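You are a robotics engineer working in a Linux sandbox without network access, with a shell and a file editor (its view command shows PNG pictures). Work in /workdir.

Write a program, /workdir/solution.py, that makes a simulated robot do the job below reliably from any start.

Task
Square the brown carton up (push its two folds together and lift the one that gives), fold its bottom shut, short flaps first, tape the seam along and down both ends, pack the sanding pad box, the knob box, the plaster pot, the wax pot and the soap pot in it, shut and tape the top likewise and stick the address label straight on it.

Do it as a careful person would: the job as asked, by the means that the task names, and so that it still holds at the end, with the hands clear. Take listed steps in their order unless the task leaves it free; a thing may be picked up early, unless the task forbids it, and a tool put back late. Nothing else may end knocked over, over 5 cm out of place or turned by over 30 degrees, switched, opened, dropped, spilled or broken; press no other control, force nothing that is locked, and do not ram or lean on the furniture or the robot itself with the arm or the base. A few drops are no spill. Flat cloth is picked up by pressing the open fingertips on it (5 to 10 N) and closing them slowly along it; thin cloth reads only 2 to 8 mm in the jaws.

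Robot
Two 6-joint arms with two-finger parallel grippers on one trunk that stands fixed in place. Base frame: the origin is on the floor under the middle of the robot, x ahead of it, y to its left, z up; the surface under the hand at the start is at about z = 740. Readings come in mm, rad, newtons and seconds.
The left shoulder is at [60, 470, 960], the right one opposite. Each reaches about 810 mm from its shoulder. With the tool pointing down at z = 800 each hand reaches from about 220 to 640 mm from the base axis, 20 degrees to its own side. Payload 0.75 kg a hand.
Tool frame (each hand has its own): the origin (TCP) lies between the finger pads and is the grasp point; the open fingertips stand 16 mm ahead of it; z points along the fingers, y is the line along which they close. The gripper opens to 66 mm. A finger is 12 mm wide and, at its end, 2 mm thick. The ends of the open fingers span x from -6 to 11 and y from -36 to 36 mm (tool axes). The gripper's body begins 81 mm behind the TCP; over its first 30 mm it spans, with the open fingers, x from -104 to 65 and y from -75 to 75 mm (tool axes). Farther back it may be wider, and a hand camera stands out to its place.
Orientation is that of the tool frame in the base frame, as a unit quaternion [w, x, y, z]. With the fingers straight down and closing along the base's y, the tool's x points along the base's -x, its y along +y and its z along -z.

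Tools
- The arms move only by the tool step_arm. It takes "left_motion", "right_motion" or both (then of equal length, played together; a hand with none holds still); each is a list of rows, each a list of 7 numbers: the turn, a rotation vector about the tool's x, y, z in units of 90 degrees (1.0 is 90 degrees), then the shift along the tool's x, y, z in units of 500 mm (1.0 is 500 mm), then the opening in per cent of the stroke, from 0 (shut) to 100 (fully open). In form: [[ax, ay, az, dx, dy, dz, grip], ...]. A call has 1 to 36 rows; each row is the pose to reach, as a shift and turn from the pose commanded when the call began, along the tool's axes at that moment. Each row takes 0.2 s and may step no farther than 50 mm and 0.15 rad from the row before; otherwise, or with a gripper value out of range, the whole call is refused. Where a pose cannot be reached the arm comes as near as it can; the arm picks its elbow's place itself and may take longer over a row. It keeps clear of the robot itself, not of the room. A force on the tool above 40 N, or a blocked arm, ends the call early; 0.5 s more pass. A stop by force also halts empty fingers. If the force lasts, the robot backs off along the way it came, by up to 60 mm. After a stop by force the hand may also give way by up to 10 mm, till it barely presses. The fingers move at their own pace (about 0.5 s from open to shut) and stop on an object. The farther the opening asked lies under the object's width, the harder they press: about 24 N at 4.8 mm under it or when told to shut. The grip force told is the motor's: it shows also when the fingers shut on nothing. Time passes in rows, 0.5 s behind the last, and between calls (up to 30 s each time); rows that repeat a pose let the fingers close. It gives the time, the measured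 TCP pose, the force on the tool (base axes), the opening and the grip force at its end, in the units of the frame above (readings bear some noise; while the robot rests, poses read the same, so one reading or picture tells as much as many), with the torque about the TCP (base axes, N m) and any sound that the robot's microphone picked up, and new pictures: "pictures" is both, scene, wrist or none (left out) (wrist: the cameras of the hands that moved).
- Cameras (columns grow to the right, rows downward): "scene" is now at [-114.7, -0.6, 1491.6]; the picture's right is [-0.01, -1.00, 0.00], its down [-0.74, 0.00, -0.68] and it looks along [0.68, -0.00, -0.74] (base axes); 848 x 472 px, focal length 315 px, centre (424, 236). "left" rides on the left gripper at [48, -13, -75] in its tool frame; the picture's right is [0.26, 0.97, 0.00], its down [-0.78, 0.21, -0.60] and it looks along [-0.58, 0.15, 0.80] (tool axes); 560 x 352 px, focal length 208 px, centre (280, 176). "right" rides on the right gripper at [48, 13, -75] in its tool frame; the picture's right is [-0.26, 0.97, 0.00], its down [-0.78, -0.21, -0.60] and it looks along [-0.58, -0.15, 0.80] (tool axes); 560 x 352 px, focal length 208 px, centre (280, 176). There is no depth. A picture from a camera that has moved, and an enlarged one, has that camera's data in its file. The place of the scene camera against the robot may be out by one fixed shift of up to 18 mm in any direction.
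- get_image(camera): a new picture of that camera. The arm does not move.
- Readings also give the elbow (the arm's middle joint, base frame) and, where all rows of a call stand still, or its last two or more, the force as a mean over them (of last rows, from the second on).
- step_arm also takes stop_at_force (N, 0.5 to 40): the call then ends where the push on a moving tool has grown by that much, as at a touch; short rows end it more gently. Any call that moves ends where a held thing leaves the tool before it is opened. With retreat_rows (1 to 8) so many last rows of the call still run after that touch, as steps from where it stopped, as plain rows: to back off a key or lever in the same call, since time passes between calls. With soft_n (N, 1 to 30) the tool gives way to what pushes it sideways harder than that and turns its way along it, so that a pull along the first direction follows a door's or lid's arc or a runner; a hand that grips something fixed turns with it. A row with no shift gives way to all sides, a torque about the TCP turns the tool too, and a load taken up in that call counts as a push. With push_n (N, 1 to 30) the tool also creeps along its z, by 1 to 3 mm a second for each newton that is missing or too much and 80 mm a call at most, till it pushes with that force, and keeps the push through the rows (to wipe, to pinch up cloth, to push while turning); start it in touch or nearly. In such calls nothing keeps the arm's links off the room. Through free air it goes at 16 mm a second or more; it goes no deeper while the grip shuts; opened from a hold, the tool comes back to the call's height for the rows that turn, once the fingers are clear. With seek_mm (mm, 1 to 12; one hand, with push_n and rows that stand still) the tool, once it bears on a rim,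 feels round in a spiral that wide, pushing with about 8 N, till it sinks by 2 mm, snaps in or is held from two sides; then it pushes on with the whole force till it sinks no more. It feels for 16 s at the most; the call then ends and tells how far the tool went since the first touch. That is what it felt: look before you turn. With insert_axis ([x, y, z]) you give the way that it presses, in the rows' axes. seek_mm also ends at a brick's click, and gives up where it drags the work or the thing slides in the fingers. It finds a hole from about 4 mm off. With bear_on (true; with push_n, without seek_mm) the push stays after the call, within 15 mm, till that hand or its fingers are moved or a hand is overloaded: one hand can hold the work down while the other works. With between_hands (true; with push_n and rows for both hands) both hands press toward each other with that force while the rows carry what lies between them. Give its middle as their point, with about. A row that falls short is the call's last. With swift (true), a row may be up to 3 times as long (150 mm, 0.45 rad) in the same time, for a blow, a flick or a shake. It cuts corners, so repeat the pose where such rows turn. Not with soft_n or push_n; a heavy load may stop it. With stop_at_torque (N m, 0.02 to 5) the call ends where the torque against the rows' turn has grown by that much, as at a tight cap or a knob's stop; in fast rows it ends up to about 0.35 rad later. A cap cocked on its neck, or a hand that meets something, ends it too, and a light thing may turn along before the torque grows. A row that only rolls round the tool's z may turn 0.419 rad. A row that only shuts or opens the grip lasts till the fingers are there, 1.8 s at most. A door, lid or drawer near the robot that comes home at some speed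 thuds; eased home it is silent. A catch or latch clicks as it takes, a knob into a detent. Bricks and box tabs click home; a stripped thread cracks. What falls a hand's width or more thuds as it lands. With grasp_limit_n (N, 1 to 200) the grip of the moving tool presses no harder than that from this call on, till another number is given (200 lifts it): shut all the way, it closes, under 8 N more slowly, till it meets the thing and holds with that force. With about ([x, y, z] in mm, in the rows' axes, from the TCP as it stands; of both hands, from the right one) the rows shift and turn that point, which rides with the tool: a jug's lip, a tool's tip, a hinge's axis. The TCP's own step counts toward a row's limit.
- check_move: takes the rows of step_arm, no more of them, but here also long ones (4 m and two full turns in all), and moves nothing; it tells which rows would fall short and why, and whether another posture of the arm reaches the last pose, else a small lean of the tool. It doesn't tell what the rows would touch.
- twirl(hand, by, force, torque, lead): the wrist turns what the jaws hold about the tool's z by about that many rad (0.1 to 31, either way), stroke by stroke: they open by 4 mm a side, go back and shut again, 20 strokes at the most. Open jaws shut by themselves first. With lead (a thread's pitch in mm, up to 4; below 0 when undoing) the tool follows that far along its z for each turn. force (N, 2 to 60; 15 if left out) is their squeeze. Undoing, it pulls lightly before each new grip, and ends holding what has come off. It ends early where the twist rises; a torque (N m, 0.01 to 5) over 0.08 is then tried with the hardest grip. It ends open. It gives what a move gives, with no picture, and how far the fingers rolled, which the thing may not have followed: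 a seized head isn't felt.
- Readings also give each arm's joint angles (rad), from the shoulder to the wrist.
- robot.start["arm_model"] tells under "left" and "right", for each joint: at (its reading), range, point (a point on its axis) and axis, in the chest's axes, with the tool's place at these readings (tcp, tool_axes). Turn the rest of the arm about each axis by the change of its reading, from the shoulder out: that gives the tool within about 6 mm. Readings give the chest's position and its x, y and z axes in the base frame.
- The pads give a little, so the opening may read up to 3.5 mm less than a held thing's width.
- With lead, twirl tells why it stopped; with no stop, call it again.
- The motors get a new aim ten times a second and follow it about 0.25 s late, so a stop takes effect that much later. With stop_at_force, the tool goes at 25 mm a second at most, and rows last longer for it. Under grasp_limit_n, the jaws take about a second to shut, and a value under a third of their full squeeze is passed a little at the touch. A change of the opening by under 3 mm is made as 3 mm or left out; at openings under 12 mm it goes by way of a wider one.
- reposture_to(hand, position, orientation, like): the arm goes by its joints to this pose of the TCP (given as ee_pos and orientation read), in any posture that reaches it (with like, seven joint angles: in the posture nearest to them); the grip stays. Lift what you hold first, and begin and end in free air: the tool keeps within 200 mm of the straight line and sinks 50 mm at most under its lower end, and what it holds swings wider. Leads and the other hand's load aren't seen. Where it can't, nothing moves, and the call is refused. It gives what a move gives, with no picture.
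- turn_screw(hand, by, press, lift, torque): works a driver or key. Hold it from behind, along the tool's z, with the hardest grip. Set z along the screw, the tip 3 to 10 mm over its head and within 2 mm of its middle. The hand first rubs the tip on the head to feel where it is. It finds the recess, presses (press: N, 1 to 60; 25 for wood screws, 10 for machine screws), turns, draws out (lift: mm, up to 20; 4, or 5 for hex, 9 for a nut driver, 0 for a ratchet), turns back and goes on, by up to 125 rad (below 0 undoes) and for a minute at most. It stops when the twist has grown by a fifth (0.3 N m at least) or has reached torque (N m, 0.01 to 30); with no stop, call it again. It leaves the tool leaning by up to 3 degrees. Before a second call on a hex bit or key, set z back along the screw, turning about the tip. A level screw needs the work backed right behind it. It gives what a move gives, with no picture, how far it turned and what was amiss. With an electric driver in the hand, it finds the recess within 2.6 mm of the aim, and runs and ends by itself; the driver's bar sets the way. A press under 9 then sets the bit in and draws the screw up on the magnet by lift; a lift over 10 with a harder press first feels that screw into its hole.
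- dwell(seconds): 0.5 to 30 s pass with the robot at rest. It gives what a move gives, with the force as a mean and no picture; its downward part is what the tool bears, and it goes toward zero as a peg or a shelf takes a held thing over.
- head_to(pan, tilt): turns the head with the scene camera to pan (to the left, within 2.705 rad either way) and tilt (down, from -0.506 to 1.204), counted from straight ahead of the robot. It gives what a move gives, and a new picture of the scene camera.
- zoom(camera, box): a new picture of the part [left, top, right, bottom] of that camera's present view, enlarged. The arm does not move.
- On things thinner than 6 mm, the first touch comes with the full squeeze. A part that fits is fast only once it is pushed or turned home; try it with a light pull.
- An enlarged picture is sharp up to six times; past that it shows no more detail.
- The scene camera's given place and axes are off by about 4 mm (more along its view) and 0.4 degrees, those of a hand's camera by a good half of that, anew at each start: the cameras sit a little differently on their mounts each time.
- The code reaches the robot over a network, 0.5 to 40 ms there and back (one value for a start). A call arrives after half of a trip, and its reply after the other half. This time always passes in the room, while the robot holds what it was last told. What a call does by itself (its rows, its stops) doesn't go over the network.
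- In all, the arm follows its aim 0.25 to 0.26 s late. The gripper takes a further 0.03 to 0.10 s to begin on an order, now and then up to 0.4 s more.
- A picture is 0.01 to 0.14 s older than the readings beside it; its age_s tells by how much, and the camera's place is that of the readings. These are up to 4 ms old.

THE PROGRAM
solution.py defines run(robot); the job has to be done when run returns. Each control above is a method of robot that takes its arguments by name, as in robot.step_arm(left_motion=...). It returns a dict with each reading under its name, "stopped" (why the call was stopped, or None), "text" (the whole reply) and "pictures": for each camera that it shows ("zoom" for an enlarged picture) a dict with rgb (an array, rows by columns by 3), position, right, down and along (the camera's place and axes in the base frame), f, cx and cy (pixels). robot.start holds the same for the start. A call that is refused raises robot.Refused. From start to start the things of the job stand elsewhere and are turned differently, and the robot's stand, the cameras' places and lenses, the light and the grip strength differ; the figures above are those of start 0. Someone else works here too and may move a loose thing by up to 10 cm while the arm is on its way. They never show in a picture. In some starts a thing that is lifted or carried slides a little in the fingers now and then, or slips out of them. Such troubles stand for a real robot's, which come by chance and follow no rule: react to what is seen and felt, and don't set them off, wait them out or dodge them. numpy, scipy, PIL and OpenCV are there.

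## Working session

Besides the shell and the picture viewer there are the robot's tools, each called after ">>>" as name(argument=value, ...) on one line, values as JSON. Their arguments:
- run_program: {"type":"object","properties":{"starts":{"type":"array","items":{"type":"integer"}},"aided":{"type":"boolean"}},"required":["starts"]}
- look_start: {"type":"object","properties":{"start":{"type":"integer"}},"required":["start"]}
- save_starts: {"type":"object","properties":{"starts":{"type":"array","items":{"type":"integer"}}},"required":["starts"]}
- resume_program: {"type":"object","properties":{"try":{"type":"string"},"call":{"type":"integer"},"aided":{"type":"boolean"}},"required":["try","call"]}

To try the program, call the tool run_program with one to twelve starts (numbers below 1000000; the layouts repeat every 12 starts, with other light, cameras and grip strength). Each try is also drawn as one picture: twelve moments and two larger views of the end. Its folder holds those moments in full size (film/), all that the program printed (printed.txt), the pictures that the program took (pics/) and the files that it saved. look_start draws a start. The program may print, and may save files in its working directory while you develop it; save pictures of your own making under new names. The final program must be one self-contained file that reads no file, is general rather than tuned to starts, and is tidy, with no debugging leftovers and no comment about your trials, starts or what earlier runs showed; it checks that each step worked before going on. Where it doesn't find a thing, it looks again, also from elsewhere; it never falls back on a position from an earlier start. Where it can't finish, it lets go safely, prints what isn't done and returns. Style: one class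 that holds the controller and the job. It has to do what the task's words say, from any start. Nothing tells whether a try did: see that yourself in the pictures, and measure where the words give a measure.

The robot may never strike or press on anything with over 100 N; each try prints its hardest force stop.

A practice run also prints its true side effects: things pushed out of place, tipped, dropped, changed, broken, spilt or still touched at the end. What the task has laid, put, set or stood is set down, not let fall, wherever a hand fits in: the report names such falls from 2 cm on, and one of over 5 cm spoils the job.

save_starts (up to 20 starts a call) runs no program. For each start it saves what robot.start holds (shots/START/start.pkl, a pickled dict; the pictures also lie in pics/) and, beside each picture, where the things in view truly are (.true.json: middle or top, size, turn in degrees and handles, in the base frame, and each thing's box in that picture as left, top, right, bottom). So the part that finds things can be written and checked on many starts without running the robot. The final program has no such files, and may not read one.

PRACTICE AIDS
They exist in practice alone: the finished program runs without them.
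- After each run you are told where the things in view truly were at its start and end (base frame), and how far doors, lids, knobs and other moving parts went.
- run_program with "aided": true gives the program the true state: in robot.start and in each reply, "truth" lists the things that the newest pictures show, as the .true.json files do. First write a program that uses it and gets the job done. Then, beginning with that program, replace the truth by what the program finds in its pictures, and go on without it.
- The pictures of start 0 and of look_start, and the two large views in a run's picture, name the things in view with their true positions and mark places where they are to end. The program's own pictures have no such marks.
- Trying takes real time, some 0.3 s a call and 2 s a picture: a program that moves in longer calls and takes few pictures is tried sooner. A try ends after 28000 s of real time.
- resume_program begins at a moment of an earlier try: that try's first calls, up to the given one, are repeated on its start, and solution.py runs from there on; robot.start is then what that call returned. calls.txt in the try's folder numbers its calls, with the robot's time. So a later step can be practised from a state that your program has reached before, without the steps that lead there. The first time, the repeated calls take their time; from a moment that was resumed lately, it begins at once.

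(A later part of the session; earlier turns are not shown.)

```bash
cd /workdir; ls; wc -l src/* dev/*
```

```text
__pycache__
dev
pics
runs
shots
solution.py
src
start0
tmp
    50 src/00_head.py
   129 src/10_math.py
   156 src/20_control.py
   142 src/30_sight.py
    48 src/40_find.py
    52 src/50_square.py
   145 src/55_fold.py
    86 src/60_tape.py
    73 src/70_pack.py
     3 src/90_run.py
    18 dev/cal.py
    67 dev/cal2.py
    43 dev/cal3.py
    84 dev/dry.py
    15 dev/e1.py
    45 dev/geo.py
    76 dev/harness.py
    19 dev/lay.py
   230 dev/lib.py
    13 dev/lk.py
     5 dev/mk.sh
     9 dev/mont.py
    18 dev/off.py
    11 dev/ov.py
    16 dev/ov2.py
    24 dev/pk.py
    41 dev/pk2.py
    22 dev/rect.py
    47 dev/st.py
     5 dev/t.py
    14 dev/t2.py
    16 dev/t3.py
    38 dev/t4.py
    10 dev/t5.py
    22 dev/vk.py
    14 dev/vk2.py
     8 dev/vk3.py
  1814 total
```

```bash
cd /workdir; cat src/00_head.py src/10_math.py src/20_control.py
```

```text
"""Make up a carton, pack it, tape it shut and label it with a two-armed robot.

Lengths are in mm, forces in N and angles in degrees; only joint angles are in rad.
"""
from collections import namedtuple
from itertools import product
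from types import SimpleNamespace

import cv2
import numpy as np
from scipy.optimize import least_squares
from scipy.spatial.transform import Rotation

X, Y, Z = np.eye(3)
HANDS = ('left', 'right')
SIDE = {'left': 1, 'right': -1}
TABLE = 740.0
WORK_PLACE, WORK_AZIMUTH = np.array([400.0, -45.0]), -40.0   # where both arms reach all of the carton
PACK_PLACE = np.array([410.0, -30.0])
WALL, FLAP = 104.5, 83.5                                     # the carton's height when shut, and a flap's

# The goods. place is where each goes in the carton: along, across and above the table. The hand barely fits
# between the flaps, so it points in at yaw from the carton's length and at lean from the vertical.
Good = namedtuple('Good', 'name size round place yaw lean')
GOODS = (Good('sanding pad box', (85, 50, 34), False, (69, 0, 7), 0, 30),
         Good('knob box', (50, 45, 40), False, (72, 0, 41), 0, 30),
         Good('plaster pot', (54, 54, 62), True, (-8, 38, 3.5), 58, 32),
         Good('wax pot', (54, 54, 40), True, (-61, -2, 7), 5, -8),
         Good('soap pot', (42, 42, 68), True, (-3, -37, 3.5), -61, 27))
BOARD = TABLE + 9                                            # the goods stand on it

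# The tape gun, in its own axes: x from the handle to the head, z along the roll's axle.
HANDLE, ROLLER, ROLL = np.array([[-48.0, -18.5, 0.0], [141.5, -50.5, 0.0], [38.0, 9.5, 0.0]])

# The arms.
SHOULDER = np.array([60.0, 470.0, 960.0])
UPPER_ARM = np.array([59.55, 0.0, 300.0])
FOREARM, WRIST_TO_TOOL = 300.0, 199.7
TOOL_IN_WRIST = np.array([[0.0, 0, 1], [0, 1, 0], [-1, 0, 0]])
JOINT_MIN = np.array([-3.0, -1.77, 0.35, -3.0, 0.15, -3.0])   # short of a straight elbow or wrist
JOINT_MAX = np.array([3.0, 1.17, 3.05, 3.0, 2.15, 3.0])
DEAD_BAND = np.array([4, 10, 5, 3, 2, 6]) / 1000      # rad that a joint trails its command
STIFFNESS = np.array([55, 280, 280, 25, 100, 25.0])   # N m per rad
FINGERTIP = np.array([2.0, 0.0, 16.0])                # in the tool's axes
PARKED = np.radians([-30, -35, 130, 0, 85, 0])
CALIBRATION_POSES = np.radians([
    [34, 44, 43, -20, 95, -118], [38, -9, 127, -28, 30, -89], [9, 1, 112, 13, 65, -72],
    [55, 5, 105, -30, 73, -33], [30, 25, 76, 35, 98, 31], [21, 17, 107, 64, 38, 64],
    [25, 35, 58, 25, 82, 134]])

# A pose of the tool with the opening (per cent) and the force to exert; None keeps the last value.
Way = namedtuple('Way', 'p R grip push', defaults=(None,) * 4)
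# A picture and its camera; the columns of axes are right, down and along.
View = namedtuple('View', 'rgb origin axes f centre')


class Trouble(Exception):
    """A step of the job did not work."""


def vec(*values):
    return np.array(values, float)


def unit(v):
    return np.asarray(v, float) / np.linalg.norm(v)


def turn(axis, degrees):
    return Rotation.from_rotvec(unit(axis) * np.radians(degrees)).as_matrix()


def rotvec(R):
    return Rotation.from_matrix(R).as_rotvec()


def from_rotvec(v):
    return Rotation.from_rotvec(v).as_matrix()


def heading(azimuth, dip=0.0):
    """The direction at this azimuth (from x to the left) and this far below the horizontal."""
    a, d = np.radians([azimuth, dip])
    return vec(np.cos(a) * np.cos(d), np.sin(a) * np.cos(d), -np.sin(d))


def azimuth_of(v):
    return float(np.degrees(np.arctan2(v[1], v[0])))


def wrap(degrees, period=360.0):
    return (degrees + period / 2) % period - period / 2


def frame(z, x=None, y=None):
    """The axes whose z is given and whose x (or y) lies as near as it can to the given one."""
    z = unit(z)
    x = unit(np.cross(y, z) if x is None else x - z * (z @ x))
    return np.c_[x, np.cross(z, x), z]


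def tip_at(p, R, grip=None, push=None, point=FINGERTIP):
    """The way point that brings this point of the tool to p."""
    return Way(np.asarray(p, float) - R @ point, R, grip, push)


def about(i, rad):
    """The rotation about coordinate axis i."""
    c, s, j, k = np.cos(rad), np.sin(rad), (i + 1) % 3, (i + 2) % 3
    R = np.eye(3)
    R[j, j], R[j, k], R[k, j], R[k, k] = c, -s, s, c
    return R


def forward(hand, q):
    """The tool's pose at these joint angles."""
    s = -SIDE[hand]
    upper = about(2, s * q[0]) @ about(1, q[1])
    fore = upper @ about(1, q[2] - np.pi / 2)
    last = fore @ about(0, s * q[3]) @ about(1, q[4]) @ about(0, s * q[5])
    wrist = SHOULDER * vec(1, -s, 1) + upper @ UPPER_ARM + fore[:, 0] * FOREARM
    return wrist + last[:, 0] * WRIST_TO_TOOL, last @ TOOL_IN_WRIST


def inverse(hand, p, R):
    """The joint angles for a pose, with the elbow up and the wrist bent down; limits are not looked at."""
    s = -SIDE[hand]
    wrist = p - R[:, 2] * WRIST_TO_TOOL - SHOULDER * vec(1, -s, 1)
    swivel, out = np.arctan2(wrist[1], wrist[0]), np.hypot(wrist[0], wrist[1])
    upper, span = np.linalg.norm(UPPER_ARM), np.linalg.norm(wrist)
    cosine = (upper ** 2 + span ** 2 - FOREARM ** 2) / (2 * upper * span)
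    if abs(cosine) > 1:
        raise Trouble(f'the {hand} arm cannot reach {np.round(p)}')
    lean = np.arctan2(out, wrist[2]) - np.arccos(cosine) - np.arctan2(UPPER_ARM[0], UPPER_ARM[2])
    elbow = about(1, lean) @ UPPER_ARM
    pitch = np.arctan2(elbow[2] - wrist[2], out - elbow[0])
    M = (about(2, swivel) @ about(1, pitch)).T @ R @ TOOL_IN_WRIST.T
    return vec(s * swivel, lean, pitch + np.pi / 2 - lean, s * np.arctan2(M[1, 0], -M[2, 0]),
               np.arccos(np.clip(M[0, 0], -1, 1)), s * np.arctan2(M[0, 1], M[0, 2]))


def ease(hand, path):
    """How far, in rad, the arm stays from its limits along a path; below zero it cannot follow it."""
    poses = [path[0][:2]]
    for way in path[1:]:
        p, R = poses[-1]
        spin = rotvec(R.T @ way.R)
        count = int(max(np.linalg.norm(way.p - p) / 25, np.linalg.norm(spin) / 0.12)) + 1
        poses += [(p + f * (way.p - p), R @ from_rotvec(f * spin)) for f in np.arange(1, count + 1) / count]
    try:
        q = np.unwrap([inverse(hand, p, R) for p, R in poses], axis=0)
    except Trouble:
        return -1.0
    return min((q - JOINT_MIN).min(), (JOINT_MAX - q).min())


def jacobian(hand, q, point):
    """The shift in m of a point of the tool for each rad of each joint."""
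    places = np.array([p + R @ point for p, R in (forward(hand, q + d) for d in np.eye(7, 6) * 1e-5)])
    return (places[:6] - places[6]).T * 100


def project(view, points):
    d = (np.asarray(points, float) - view.origin) @ view.axes
    return view.centre + view.f * d[..., :2] / np.maximum(d[..., 2:], 1e-3)


def cast(view, pixels, z):
    """Where the rays through these pixels meet the height z."""
    d = (np.asarray(pixels, float) - view.centre) / view.f
    d = np.concatenate([d, np.ones_like(d[..., :1])], -1) @ view.axes.T
    return view.origin + d * ((z - view.origin[2]) / d[..., 2])[..., None]


def sample(image, pixels):
    """The image at a two-dimensional array of pixel places; zero outside it."""
    return cv2.remap(image, pixels.astype(np.float32) - 0.5, None, cv2.INTER_LINEAR)


class Packer:
    """The controller of both arms, the robot's sight and the job."""

    def __init__(self, robot):
        self.robot = robot
        self.reading = robot.start
        self.scene_error = np.zeros(6)
        self.arms = {}
        for hand in HANDS:
            self.arms[hand] = SimpleNamespace(offset=np.zeros(6), mount=np.zeros(6), bias=np.zeros(6), grip=100.0,
                                              weight=0.0, contact=np.zeros(3))
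            self.adopt_pose(hand)

    # ---------------------------------------------------------------- arm control

    def call(self, control, **arguments):
        reply = getattr(self.robot, control)(**arguments)
        if 'left_ee_pos' in reply:
            self.reading = reply
        return reply

    def read_pose(self, hand):
        w, x, y, z = self.reading[hand + '_orientation']
        return vec(*self.reading[hand + '_ee_pos']), Rotation.from_quat([x, y, z, w]).as_matrix()

    def read_joints(self, hand):
        return np.delete(vec(*self.reading[hand + '_joint angles']), 2)

    def joints(self, hand):
        """The true joint angles."""
        return self.read_joints(hand) + self.arms[hand].offset

    def pose(self, hand):
        """The true pose of the tool."""
        p, R = self.read_pose(hand)
        (p0, R0), (p1, R1) = forward(hand, self.read_joints(hand)), forward(hand, self.joints(hand))
        return p + p1 - p0, R1 @ R0.T @ R

    def point(self, hand, point=FINGERTIP):
        p, R = self.pose(hand)
        return p + R @ point

    def width(self, hand):
        return self.reading[hand + '_grip_width']

    def adopt_pose(self, hand):
        """Take the measured pose as the commanded one, as the robot does after a stop."""
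        arm = self.arms[hand]
        arm.command = self.read_pose(hand)
        arm.way = Way(*self.pose(hand), arm.grip, np.zeros(3))
        arm.q = inverse(hand, arm.way.p, arm.way.R)
        arm.trend = np.zeros(6)

    def command_for(self, hand, way):
        """The command that brings the soft, rubbing joints to a way point with its force."""
        arm = self.arms[hand]
        q = inverse(hand, way.p, way.R)
        arm.trend = np.clip(arm.trend + (q - arm.q) / 0.002, -1, 1)
        arm.q, arm.way, arm.grip = q, way, way.grip
        q = q - arm.offset + arm.bias + DEAD_BAND * arm.trend
        if way.push.any() or arm.weight:
            q = q + jacobian(hand, arm.q, arm.contact).T @ (way.push + arm.weight * Z) / STIFFNESS
        arm.command = forward(hand, q)
        return arm.command

    def rows_through(self, paths, step, swing, ramp):
        """Way points for the hands, cut into rows that run together."""
        rows = {hand: [self.arms[hand].way] for hand in paths}
        for i in range(max(map(len, paths.values()))):
            legs, count = {}, 1
            for hand, path in paths.items():
                old = rows[hand][-1]
                new = Way(*(o if n is None else n for o, n in zip(old, path[min(i, len(path) - 1)])))
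                legs[hand] = old, new, rotvec(old.R.T @ new.R)
                need = (np.linalg.norm(new.p - old.p) / step, np.degrees(np.linalg.norm(legs[hand][2])) / swing,
                        np.linalg.norm(new.push - old.push) / 6)
                count = max(count, int(np.ceil(max(need) - 1e-6)))
            for hand, (old, new, spin) in legs.items():
                for f in np.arange(1, count + 1) / count:
                    rows[hand].append(Way(old.p + f * (new.p - old.p), old.R @ from_rotvec(f * spin),
                                          old.grip + f * (new.grip - old.grip) if ramp else new.grip,
                                          old.push + f * (new.push - old.push)))
        return {hand: path[1:] for hand, path in rows.items()}

    def move(self, left=None, right=None, step=30.0, swing=6.5, ramp=False, **options):
        """Move through way points in straight lines; tell whether the move ran to its end."""
        paths = {hand: [path] if isinstance(path, Way) else path
                 for hand, path in zip(HANDS, (left, right)) if path is not None}
        rows = self.rows_through(paths, step, swing, ramp)
        for first in range(0, len(next(iter(rows.values()))), 36):
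            motions = {}
            for hand in rows:
                p0, R0 = self.arms[hand].command
                motion = motions[hand + '_motion'] = []
                for way in rows[hand][first:first + 36]:
                    p, R = self.command_for(hand, way)
                    motion.append(np.r_[rotvec(R0.T @ R) / (np.pi / 2), (p - p0) @ R0 / 500, way.grip].tolist())
            reply = self.call('step_arm', **motions, **options)
            if reply['stopped'] or 'out of reach' in reply['text']:
                for hand in rows:
                    self.adopt_pose(hand)
                return False
        return True

    def shift(self, left=None, right=None, **options):
        ways = {hand: Way(self.arms[hand].way.p + by) for hand, by in zip(HANDS, (left, right)) if by is not None}
        return self.move(**ways, **options)

    def settle(self, *hands, within=1.5, tries=3):
        """Close the loop on the measured joints until the hands stand where they are wanted."""
        for _ in range(tries):
            ways = {}
            for hand in hands:
                arm, (p, R) = self.arms[hand], self.pose(hand)
                if np.linalg.norm(p - arm.way.p) < within and np.linalg.norm(rotvec(R.T @ arm.way.R)) < 0.02:
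                    continue
                error = np.clip(arm.q - inverse(hand, p, R), -0.03, 0.03)
                large = np.abs(error) > vec(1.2, 1.2, 1.5, 8, 3, 8) / 1000
                reverses = large & (np.sign(error) * arm.trend < 0.9)
                arm.bias = arm.bias + large * np.where(reverses, 0.6, 0.9) * error
                arm.trend = np.where(reverses, 0.8 * np.sign(error), arm.trend)
                ways[hand] = arm.way
            if not ways:
                return
            self.move(**ways)

    def swing_to(self, left=None, right=None, grip=None):
        """Move the joints straight to these angles."""
        goals = {hand: q for hand, q in zip(HANDS, (left, right)) if q is not None}
        count = 1
        for hand, q in goals.items():
            poses = [forward(hand, c) for c in np.linspace(self.arms[hand].q, q, 21)]
            for (p0, R0), (p1, R1) in zip(poses, poses[1:]):
                need = max(np.linalg.norm(p1 - p0) / 36, np.linalg.norm(rotvec(R0.T @ R1)) / 0.12)
                count = max(count, int(np.ceil(20 * need)), int(np.abs(q - self.arms[hand].q).max() / 0.15))
        paths = {hand: [Way(*forward(hand, c), grip, np.zeros(3))
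                        for c in np.linspace(self.arms[hand].q, q, count + 1)[1:]] for hand, q in goals.items()}
        return self.move(**paths, step=40, swing=7.5)

    def enter(self, left=None, right=None, grip=None):
        """Swing the hands to the start of their paths, after checking that they can follow them."""
        paths = {hand: path for hand, path in zip(HANDS, (left, right)) if path is not None}
        if any(ease(hand, path) < 0 for hand, path in paths.items()):
            raise Trouble('the work lies out of reach')
        return self.swing_to(**{hand: inverse(hand, *path[0][:2]) for hand, path in paths.items()}, grip=grip)

    def park(self, *hands):
        self.swing_to(**{hand: PARKED for hand in hands or HANDS})

    def touch(self, hand, by, force=9.0):
        """Creep on until something is touched; tell whether it was."""
        return not self.shift(**{hand: by}, step=3, stop_at_force=force)

    def wait(self, seconds):
        self.call('dwell', seconds=seconds)
```

```bash
cd /workdir; cat src/30_sight.py src/40_find.py src/50_square.py
```

```text
    # ---------------------------------------------------------------- cameras and calibration

    def picture(self, camera, box=None):
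        """A new picture with the camera's place as the robot reads it."""
        if box is None:
            data = self.call('get_image', camera=camera)['pictures'][camera]
        else:
            data = self.call('zoom', camera=camera, box=[int(b) for b in box])['pictures']['zoom']
        return self.view_of(data)

    @staticmethod
    def view_of(data):
        axes = np.array([data[name] for name in ('right', 'down', 'along')], float).T
        return View(data['rgb'], vec(*data['position']), axes, data['f'], vec(data['cx'], data['cy']))

    @staticmethod
    def true_scene_view(view, error):
        return view._replace(origin=view.origin + error[:3], axes=from_rotvec(error[3:]) @ view.axes)

    @staticmethod
    def true_hand_view(view, hand, q, offset, mount):
        (p0, R0), (p1, R1) = forward(hand, q), forward(hand, q + offset)
        return view._replace(origin=p1 + R1 @ ((view.origin - p0) @ R0 + mount[:3]),
                             axes=R1 @ from_rotvec(mount[3:]) @ R0.T @ view.axes)

    def box_round(self, points):
        """The part of the scene camera's picture that holds these points."""
        height, width = self.overview.rgb.shape[:2]
        pixels = project(self.true_scene_view(self.overview, self.scene_error), points)
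        low, high = pixels.min(0), pixels.max(0)
        size = np.minimum(max(*((high - low) / (width, height)), 1 / 6), 1) * vec(width, height)
        corner = np.clip((low + high - size) / 2, 0, (width, height) - size)
        return np.r_[corner, corner + size]

    def look_at(self, centre, size):
        """An enlarged picture of the space of this size round centre, by the scene camera."""
        corners = centre + np.array(list(product((-0.5, 0.5), repeat=3))) * size
        return self.true_scene_view(self.picture('scene', self.box_round(corners)), self.scene_error)

    def look_from(self, hand):
        view, arm = self.picture(hand), self.arms[hand]
        return self.true_hand_view(view, hand, self.read_joints(hand), arm.offset, arm.mount)

    @staticmethod
    def texture(view, ground):
        """The fine pattern that a view shows at a grid of points, and where it is not hidden by the robot."""
        rgb = sample(view.rgb, project(view, ground))
        seen = cv2.morphologyEx(np.uint8((rgb[..., 0] > 45) & (rgb[..., 0] >= rgb[..., 2])),
                                cv2.MORPH_CLOSE, np.ones((7, 7)))
        grey = np.log(rgb.mean(-1, dtype=np.float32) + 25)
        return cv2.GaussianBlur(grey, (0, 0), 1) - cv2.GaussianBlur(grey, (0, 0), 5), seen

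    def match_patches(self, view, ground, pattern, known, reach):
        """Pairs of a pixel in a hand's view and the point of the map that looks the same."""
        half = 16
        own, seen = self.texture(view, ground)
        usable = cv2.erode(seen, np.ones((2 * half + 5,) * 2)) & known
        edge, pixels, points = half + reach, [], []
        for i, j in np.argwhere(usable[edge:-edge:18, edge:-edge:18]) * 18 + edge:
            likeness = cv2.matchTemplate(pattern[i - edge:i + edge + 1, j - edge:j + edge + 1],
                                         own[i - half:i + half + 1, j - half:j + half + 1], cv2.TM_CCOEFF_NORMED)
            a, b = np.unravel_index(likeness.argmax(), likeness.shape)
            if likeness[a, b] < 0.55 or min(a, b) < 1 or max(a, b) >= 2 * reach:
                continue
            lines = np.array([likeness[a - 1:a + 2, b], likeness[a, b - 1:b + 2]])
            sharpness = 2 * lines[:, 1] - lines[:, 0] - lines[:, 2]
            if sharpness.min() > 0.03:
                pixels.append(project(view, ground[i, j]))
                points.append(ground[i + a - reach, j + b - reach]
                              + np.r_[(lines[:, 2] - lines[:, 0]) / (2 * sharpness), 0])
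        return np.reshape(pixels, (-1, 2)), np.reshape(points, (-1, 3))

    def table_map(self, tiles, error):
        """A map of the table with a point per mm: the points, their pattern, and where that is known."""
        views = [self.true_scene_view(tile, error) for tile in tiles]
        ground = np.stack(np.broadcast_arrays(*np.ogrid[200:760, -620:620], TABLE), -1)
        flat = self.find_flat(views[0])
        if flat is not None:
            u, w, _ = np.moveaxis((ground - flat.p) @ flat.R, -1, 0)
            inside = (np.abs(w) < 135) & (u > -120) & (u < 291)
            ground[inside, 2] += np.interp(u[inside], [-120, 50], [7.5, 13.5])
        pattern, known = np.zeros(ground.shape[:2], np.float32), np.zeros(ground.shape[:2], np.uint8)
        for view in views:
            own, seen = self.texture(view, ground)
            seen = cv2.erode(seen, np.ones((25, 25)))
            pattern, known = np.where(seen, own, pattern), known | seen
        return ground, pattern, known

    def fit_errors(self, tiles, shots):
        """The errors of the scene camera, the joints and the hand cameras that make all views agree."""
        spread = np.r_[[12] * 3, [0.012] * 3, np.tile(np.r_[[0.04] * 6, [2] * 3, [0.004] * 3], 2)]

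        def hand_view(x, hand, q, view):
            offset, mount = (x * spread)[6:].reshape(2, 2, 6)[HANDS.index(hand)]
            return self.true_hand_view(view, hand, q, offset, mount)

        def misfit(x, pairs):
            scene = self.true_scene_view(tiles[0], (x * spread)[:6])
            return np.concatenate([project(hand_view(x, *shot), cast(scene, theirs, z)) - pixels
                                   for shot, pixels, theirs, z in pairs])

        x = np.zeros(len(spread))
        for reach, scales in ((45, np.geomspace(15, 1.5, 10)), (12, np.geomspace(2, 0.5, 6)), (5, [0.3] * 6)):
            ground, pattern, known = self.table_map(tiles, (x * spread)[:6])
            scene, pairs = self.true_scene_view(tiles[0], (x * spread)[:6]), []
            for shot in shots:
                pixels, points = self.match_patches(hand_view(x, *shot), ground, pattern, known, reach)
                pairs.append((shot, pixels, project(scene, points), points[:, 2]))
            for scale in scales:
                errors = misfit(x, pairs)
                weight = np.repeat(1 / np.hypot(scale, np.linalg.norm(errors, axis=1)), 2)
                slopes = np.stack([(misfit(x + d, pairs) - errors).ravel() for d in np.eye(len(x)) * 1e-4], 1) * 1e4
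                slopes *= weight[:, None]
                x = x - np.linalg.solve(slopes.T @ slopes + 4 * np.eye(len(x)),
                                        slopes.T @ (errors.ravel() * weight) + 4 * x)
        agreeing = [(np.linalg.norm(misfit(x, [pair]), axis=1) < 1).sum() for pair in pairs]
        self.dbg = slopes, spread, pairs, x, misfit
        return x * spread, np.reshape(agreeing, (-1, 2))

    def calibrate(self):
        """Measure how the readings are off, by comparing the hands' views of the table with the head's."""
        self.park()
        self.overview = self.view_of(self.call('head_to', pan=0.0, tilt=0.88)['pictures']['scene'])
        for _ in range(3):
            tiles = [self.look_at(vec(x, y, TABLE), size) for x, y, size in (
                (450, 0, (480, 640, 0)), (360, 340, (280, 400, 0)), (360, -340, (280, 400, 0)),
                (360, 0, (280, 400, 0)), (610, 0, (280, 500, 0)))]
            shots = []
            for q in CALIBRATION_POSES:
                self.swing_to(q, q, grip=100.0)
                shots += [(hand, self.read_joints(hand), self.picture(hand)) for hand in HANDS]
            self.park()
            errors, agreeing = self.fit_errors(tiles, shots)
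            if (agreeing > 25).sum(0).min() >= 5:
                self.scene_error = errors[:6]
                for hand, (offset, mount) in zip(HANDS, errors[6:].reshape(2, 2, 6)):
                    arm = self.arms[hand]
                    arm.offset, arm.mount, arm.q = offset, mount, arm.q + offset
                    arm.way = Way(*forward(hand, arm.q), arm.grip, np.zeros(3))
                return
        raise Trouble('the cameras could not be calibrated')

    # ---------------------------------------------------------------- finding things

    @staticmethod
    def edge_field(view, faint=0.03):
        """For each pixel the doubled direction of its edge, of length near one where the edge is clear."""
        image = cv2.GaussianBlur(np.log(view.rgb.astype(np.float32) + 30), (0, 0), 1)
        gx, gy = (cv2.Sobel(image, cv2.CV_32F, *order) / 8 for order in ((1, 0), (0, 1)))
        xx, yy, xy = (gx * gx).mean(-1), (gy * gy).mean(-1), (gx * gy).mean(-1)
        return np.stack([yy - xx, -2 * xy], -1) / (xx + yy + faint ** 2)[..., None]

    @staticmethod
    def edge_scores(view, field, lines):
        """How well each line (guesses by lines by two ends) runs along an edge: about 0 to 1."""
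        ends = project(view, lines)
        start, run = ends[:, :, 0], ends[:, :, 1] - ends[:, :, 0]
        pixels = start[:, :, None] + run[:, :, None] * np.linspace(0.06, 0.94, 10)[:, None]
        values = sample(field, pixels.reshape(len(lines), -1, 2)).reshape(pixels.shape).mean(2)
        doubled = 2 * np.arctan2(run[..., 1], run[..., 0])
        return values[..., 0] * np.cos(doubled) + values[..., 1] * np.sin(doubled)

    def fit_lines(self, view, lines, guess, reach, yaw_reach, faint=0.03):
        """The place and yaw near a guess at which a model's lines run along edges, and their scores."""
        field, size = self.edge_field(view, faint), np.ptp(lines[..., :2].reshape(-1, 2), axis=0).max()
        pixel = np.linalg.norm(guess.p - view.origin) / view.f
        best, spans = vec(*guess.p[:2], azimuth_of(guess.R[:, 0])), vec(reach, reach, yaw_reach)
        for step in (6.0, 2.0, 0.7):
            steps = vec(step, step, np.degrees(2 * step / size))
            grids = [b + np.arange(-(r // s), r // s + 1) * s for b, r, s in zip(best, spans, steps)]
            places = np.array(list(product(grids[0], grids[1], [guess.p[2]])))
            blurred = cv2.GaussianBlur(field, (0, 0), max(0.5 * step / pixel, 0.8))
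            scores = np.array([self.edge_scores(view, blurred, lines @ turn(Z, yaw).T + places[:, None, None]).mean(1)
                               for yaw in grids[2]])
            i, j = np.unravel_index(scores.argmax(), scores.shape)
            best, spans = vec(*places[j, :2], grids[2][i]), 1.7 * steps
        pose = Way(vec(*best[:2], guess.p[2]), turn(Z, best[2]))
        return pose, self.edge_scores(view, blurred, (lines @ pose.R.T + pose.p)[None])[0]

    def find_flat(self, view):
        """The flat carton: the middle of its lowest long wall, with x towards the right fold."""
        lines = []
        for w in (-1, 1):
            short = [(-117.5, 55 * w, 7.5), (-117.5, 131 * w, 7.5), (47.5, 131 * w, 13.5), (47.5, 55 * w, 13.5)]
            long = [(52.5, 55 * w, 13.5), (52.5, 135 * w, 13.5), (287.5, 135 * w, 13.5), (287.5, 55 * w, 13.5)]
            lines += [*zip(short, short[1:]), *zip(long, long[1:])]
        middle = vec(85, 0, 0)
        pose, scores = self.fit_lines(view, np.array(lines) - middle, Way(vec(440, 0, TABLE), turn(Z, -90)), 150, 35)
        return Way(pose.p - pose.R @ middle, pose.R) if scores.mean() > 0.4 else None

    # ---------------------------------------------------------------- squaring up

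    def square_up(self, flat):
        """Push the folds together, lift the right one, and bend the walls over until they stay square."""
        u = flat.R[:, 0]
        fold, azimuth = flat.p + flat.R @ vec(-120, -33, 0), azimuth_of(u)
        table = dict.fromkeys(HANDS, 0.0)

        def poke(hand, along, height, lean=15, grip=100.0, push=0 * Z):
            s = SIDE[hand]
            R = frame(heading(azimuth + 90 - 90 * s, 90 - lean), y=-u)
            return tip_at(fold + along * u + (height + table[hand]) * Z, R, grip, push, vec(2, 0.33 * s * grip, 16))

        def opened(angle, force, lean=43, grip=0.0):
            c, s = np.cos(np.radians(angle)), np.sin(np.radians(angle))
            slid = np.clip(175 - (62 * c / s if 170 * s > 62 else 170 * c), 2, 75)
            return dict(left=poke('left', slid - 2 * s, 4 - min(angle / 3, 5), lean, grip, force * u),
                        right=poke('right', slid + 240 + 170 * c, 3 + 170 * s,
                                   push=-force * unit((240 + 170 * c) * u + 170 * s * Z)))

        paths = {hand: [poke(hand, along, height) for height in (130, 14)] for hand, along in zip(HANDS, (-9, 419))}
        self.enter(**paths)
        self.move(**paths)
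        self.settle(*HANDS)
        for hand in HANDS:
            if not self.touch(hand, -30 * Z):
                raise Trouble('the table was not felt beside the carton')
            table[hand] = self.point(hand, vec(2, 33 * SIDE[hand], 16))[2] - TABLE
        self.move(poke('left', -9, 4), poke('right', 419, 8.5))
        self.settle(*HANDS, within=0.8)
        self.move(poke('left', 0, 3.5), poke('right', 410, 8.5), step=3)
        for force in (4, 10):
            self.move(Way(push=force * u), Way(push=-force * u))
        self.rep(f'squeezed {table}')
        for stage in ((7, 10, 15, 100), (12, 10, 22, 100), (20, 8, 30, 100), (28, 6, 38, 100), (35, 4, 43, 100)):
            self.move(**opened(*stage), step=8)
            self.rep(stage)
        self.move(**opened(35, 4), ramp=True)
        for stage in ((50, 2), (70, 1), (90, 0), (100, 0)):
            self.move(**opened(*stage), step=8)
            self.rep(stage)
        self.state('100')
        self.move(right=Way(push=-4 * Z))
        self.move(Way(self.arms['left'].way.p - 25 * u + 8 * Z), opened(110, 0)['right']._replace(push=-4 * Z), step=6)
        self.shift(left=-30 * u + 120 * Z)
        self.shift(left=-60 * u + 60 * Z)
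        self.move(right=[opened(angle, 0)['right']._replace(push=-4 * Z) for angle in (120, 130, 136)], step=8)
        self.state('136')
        self.wait(25)
        self.move(right=[opened(angle, 0)['right'] for angle in (125, 110, 95, 80)], step=10)
        self.shift(right=90 * u + 80 * Z)
```

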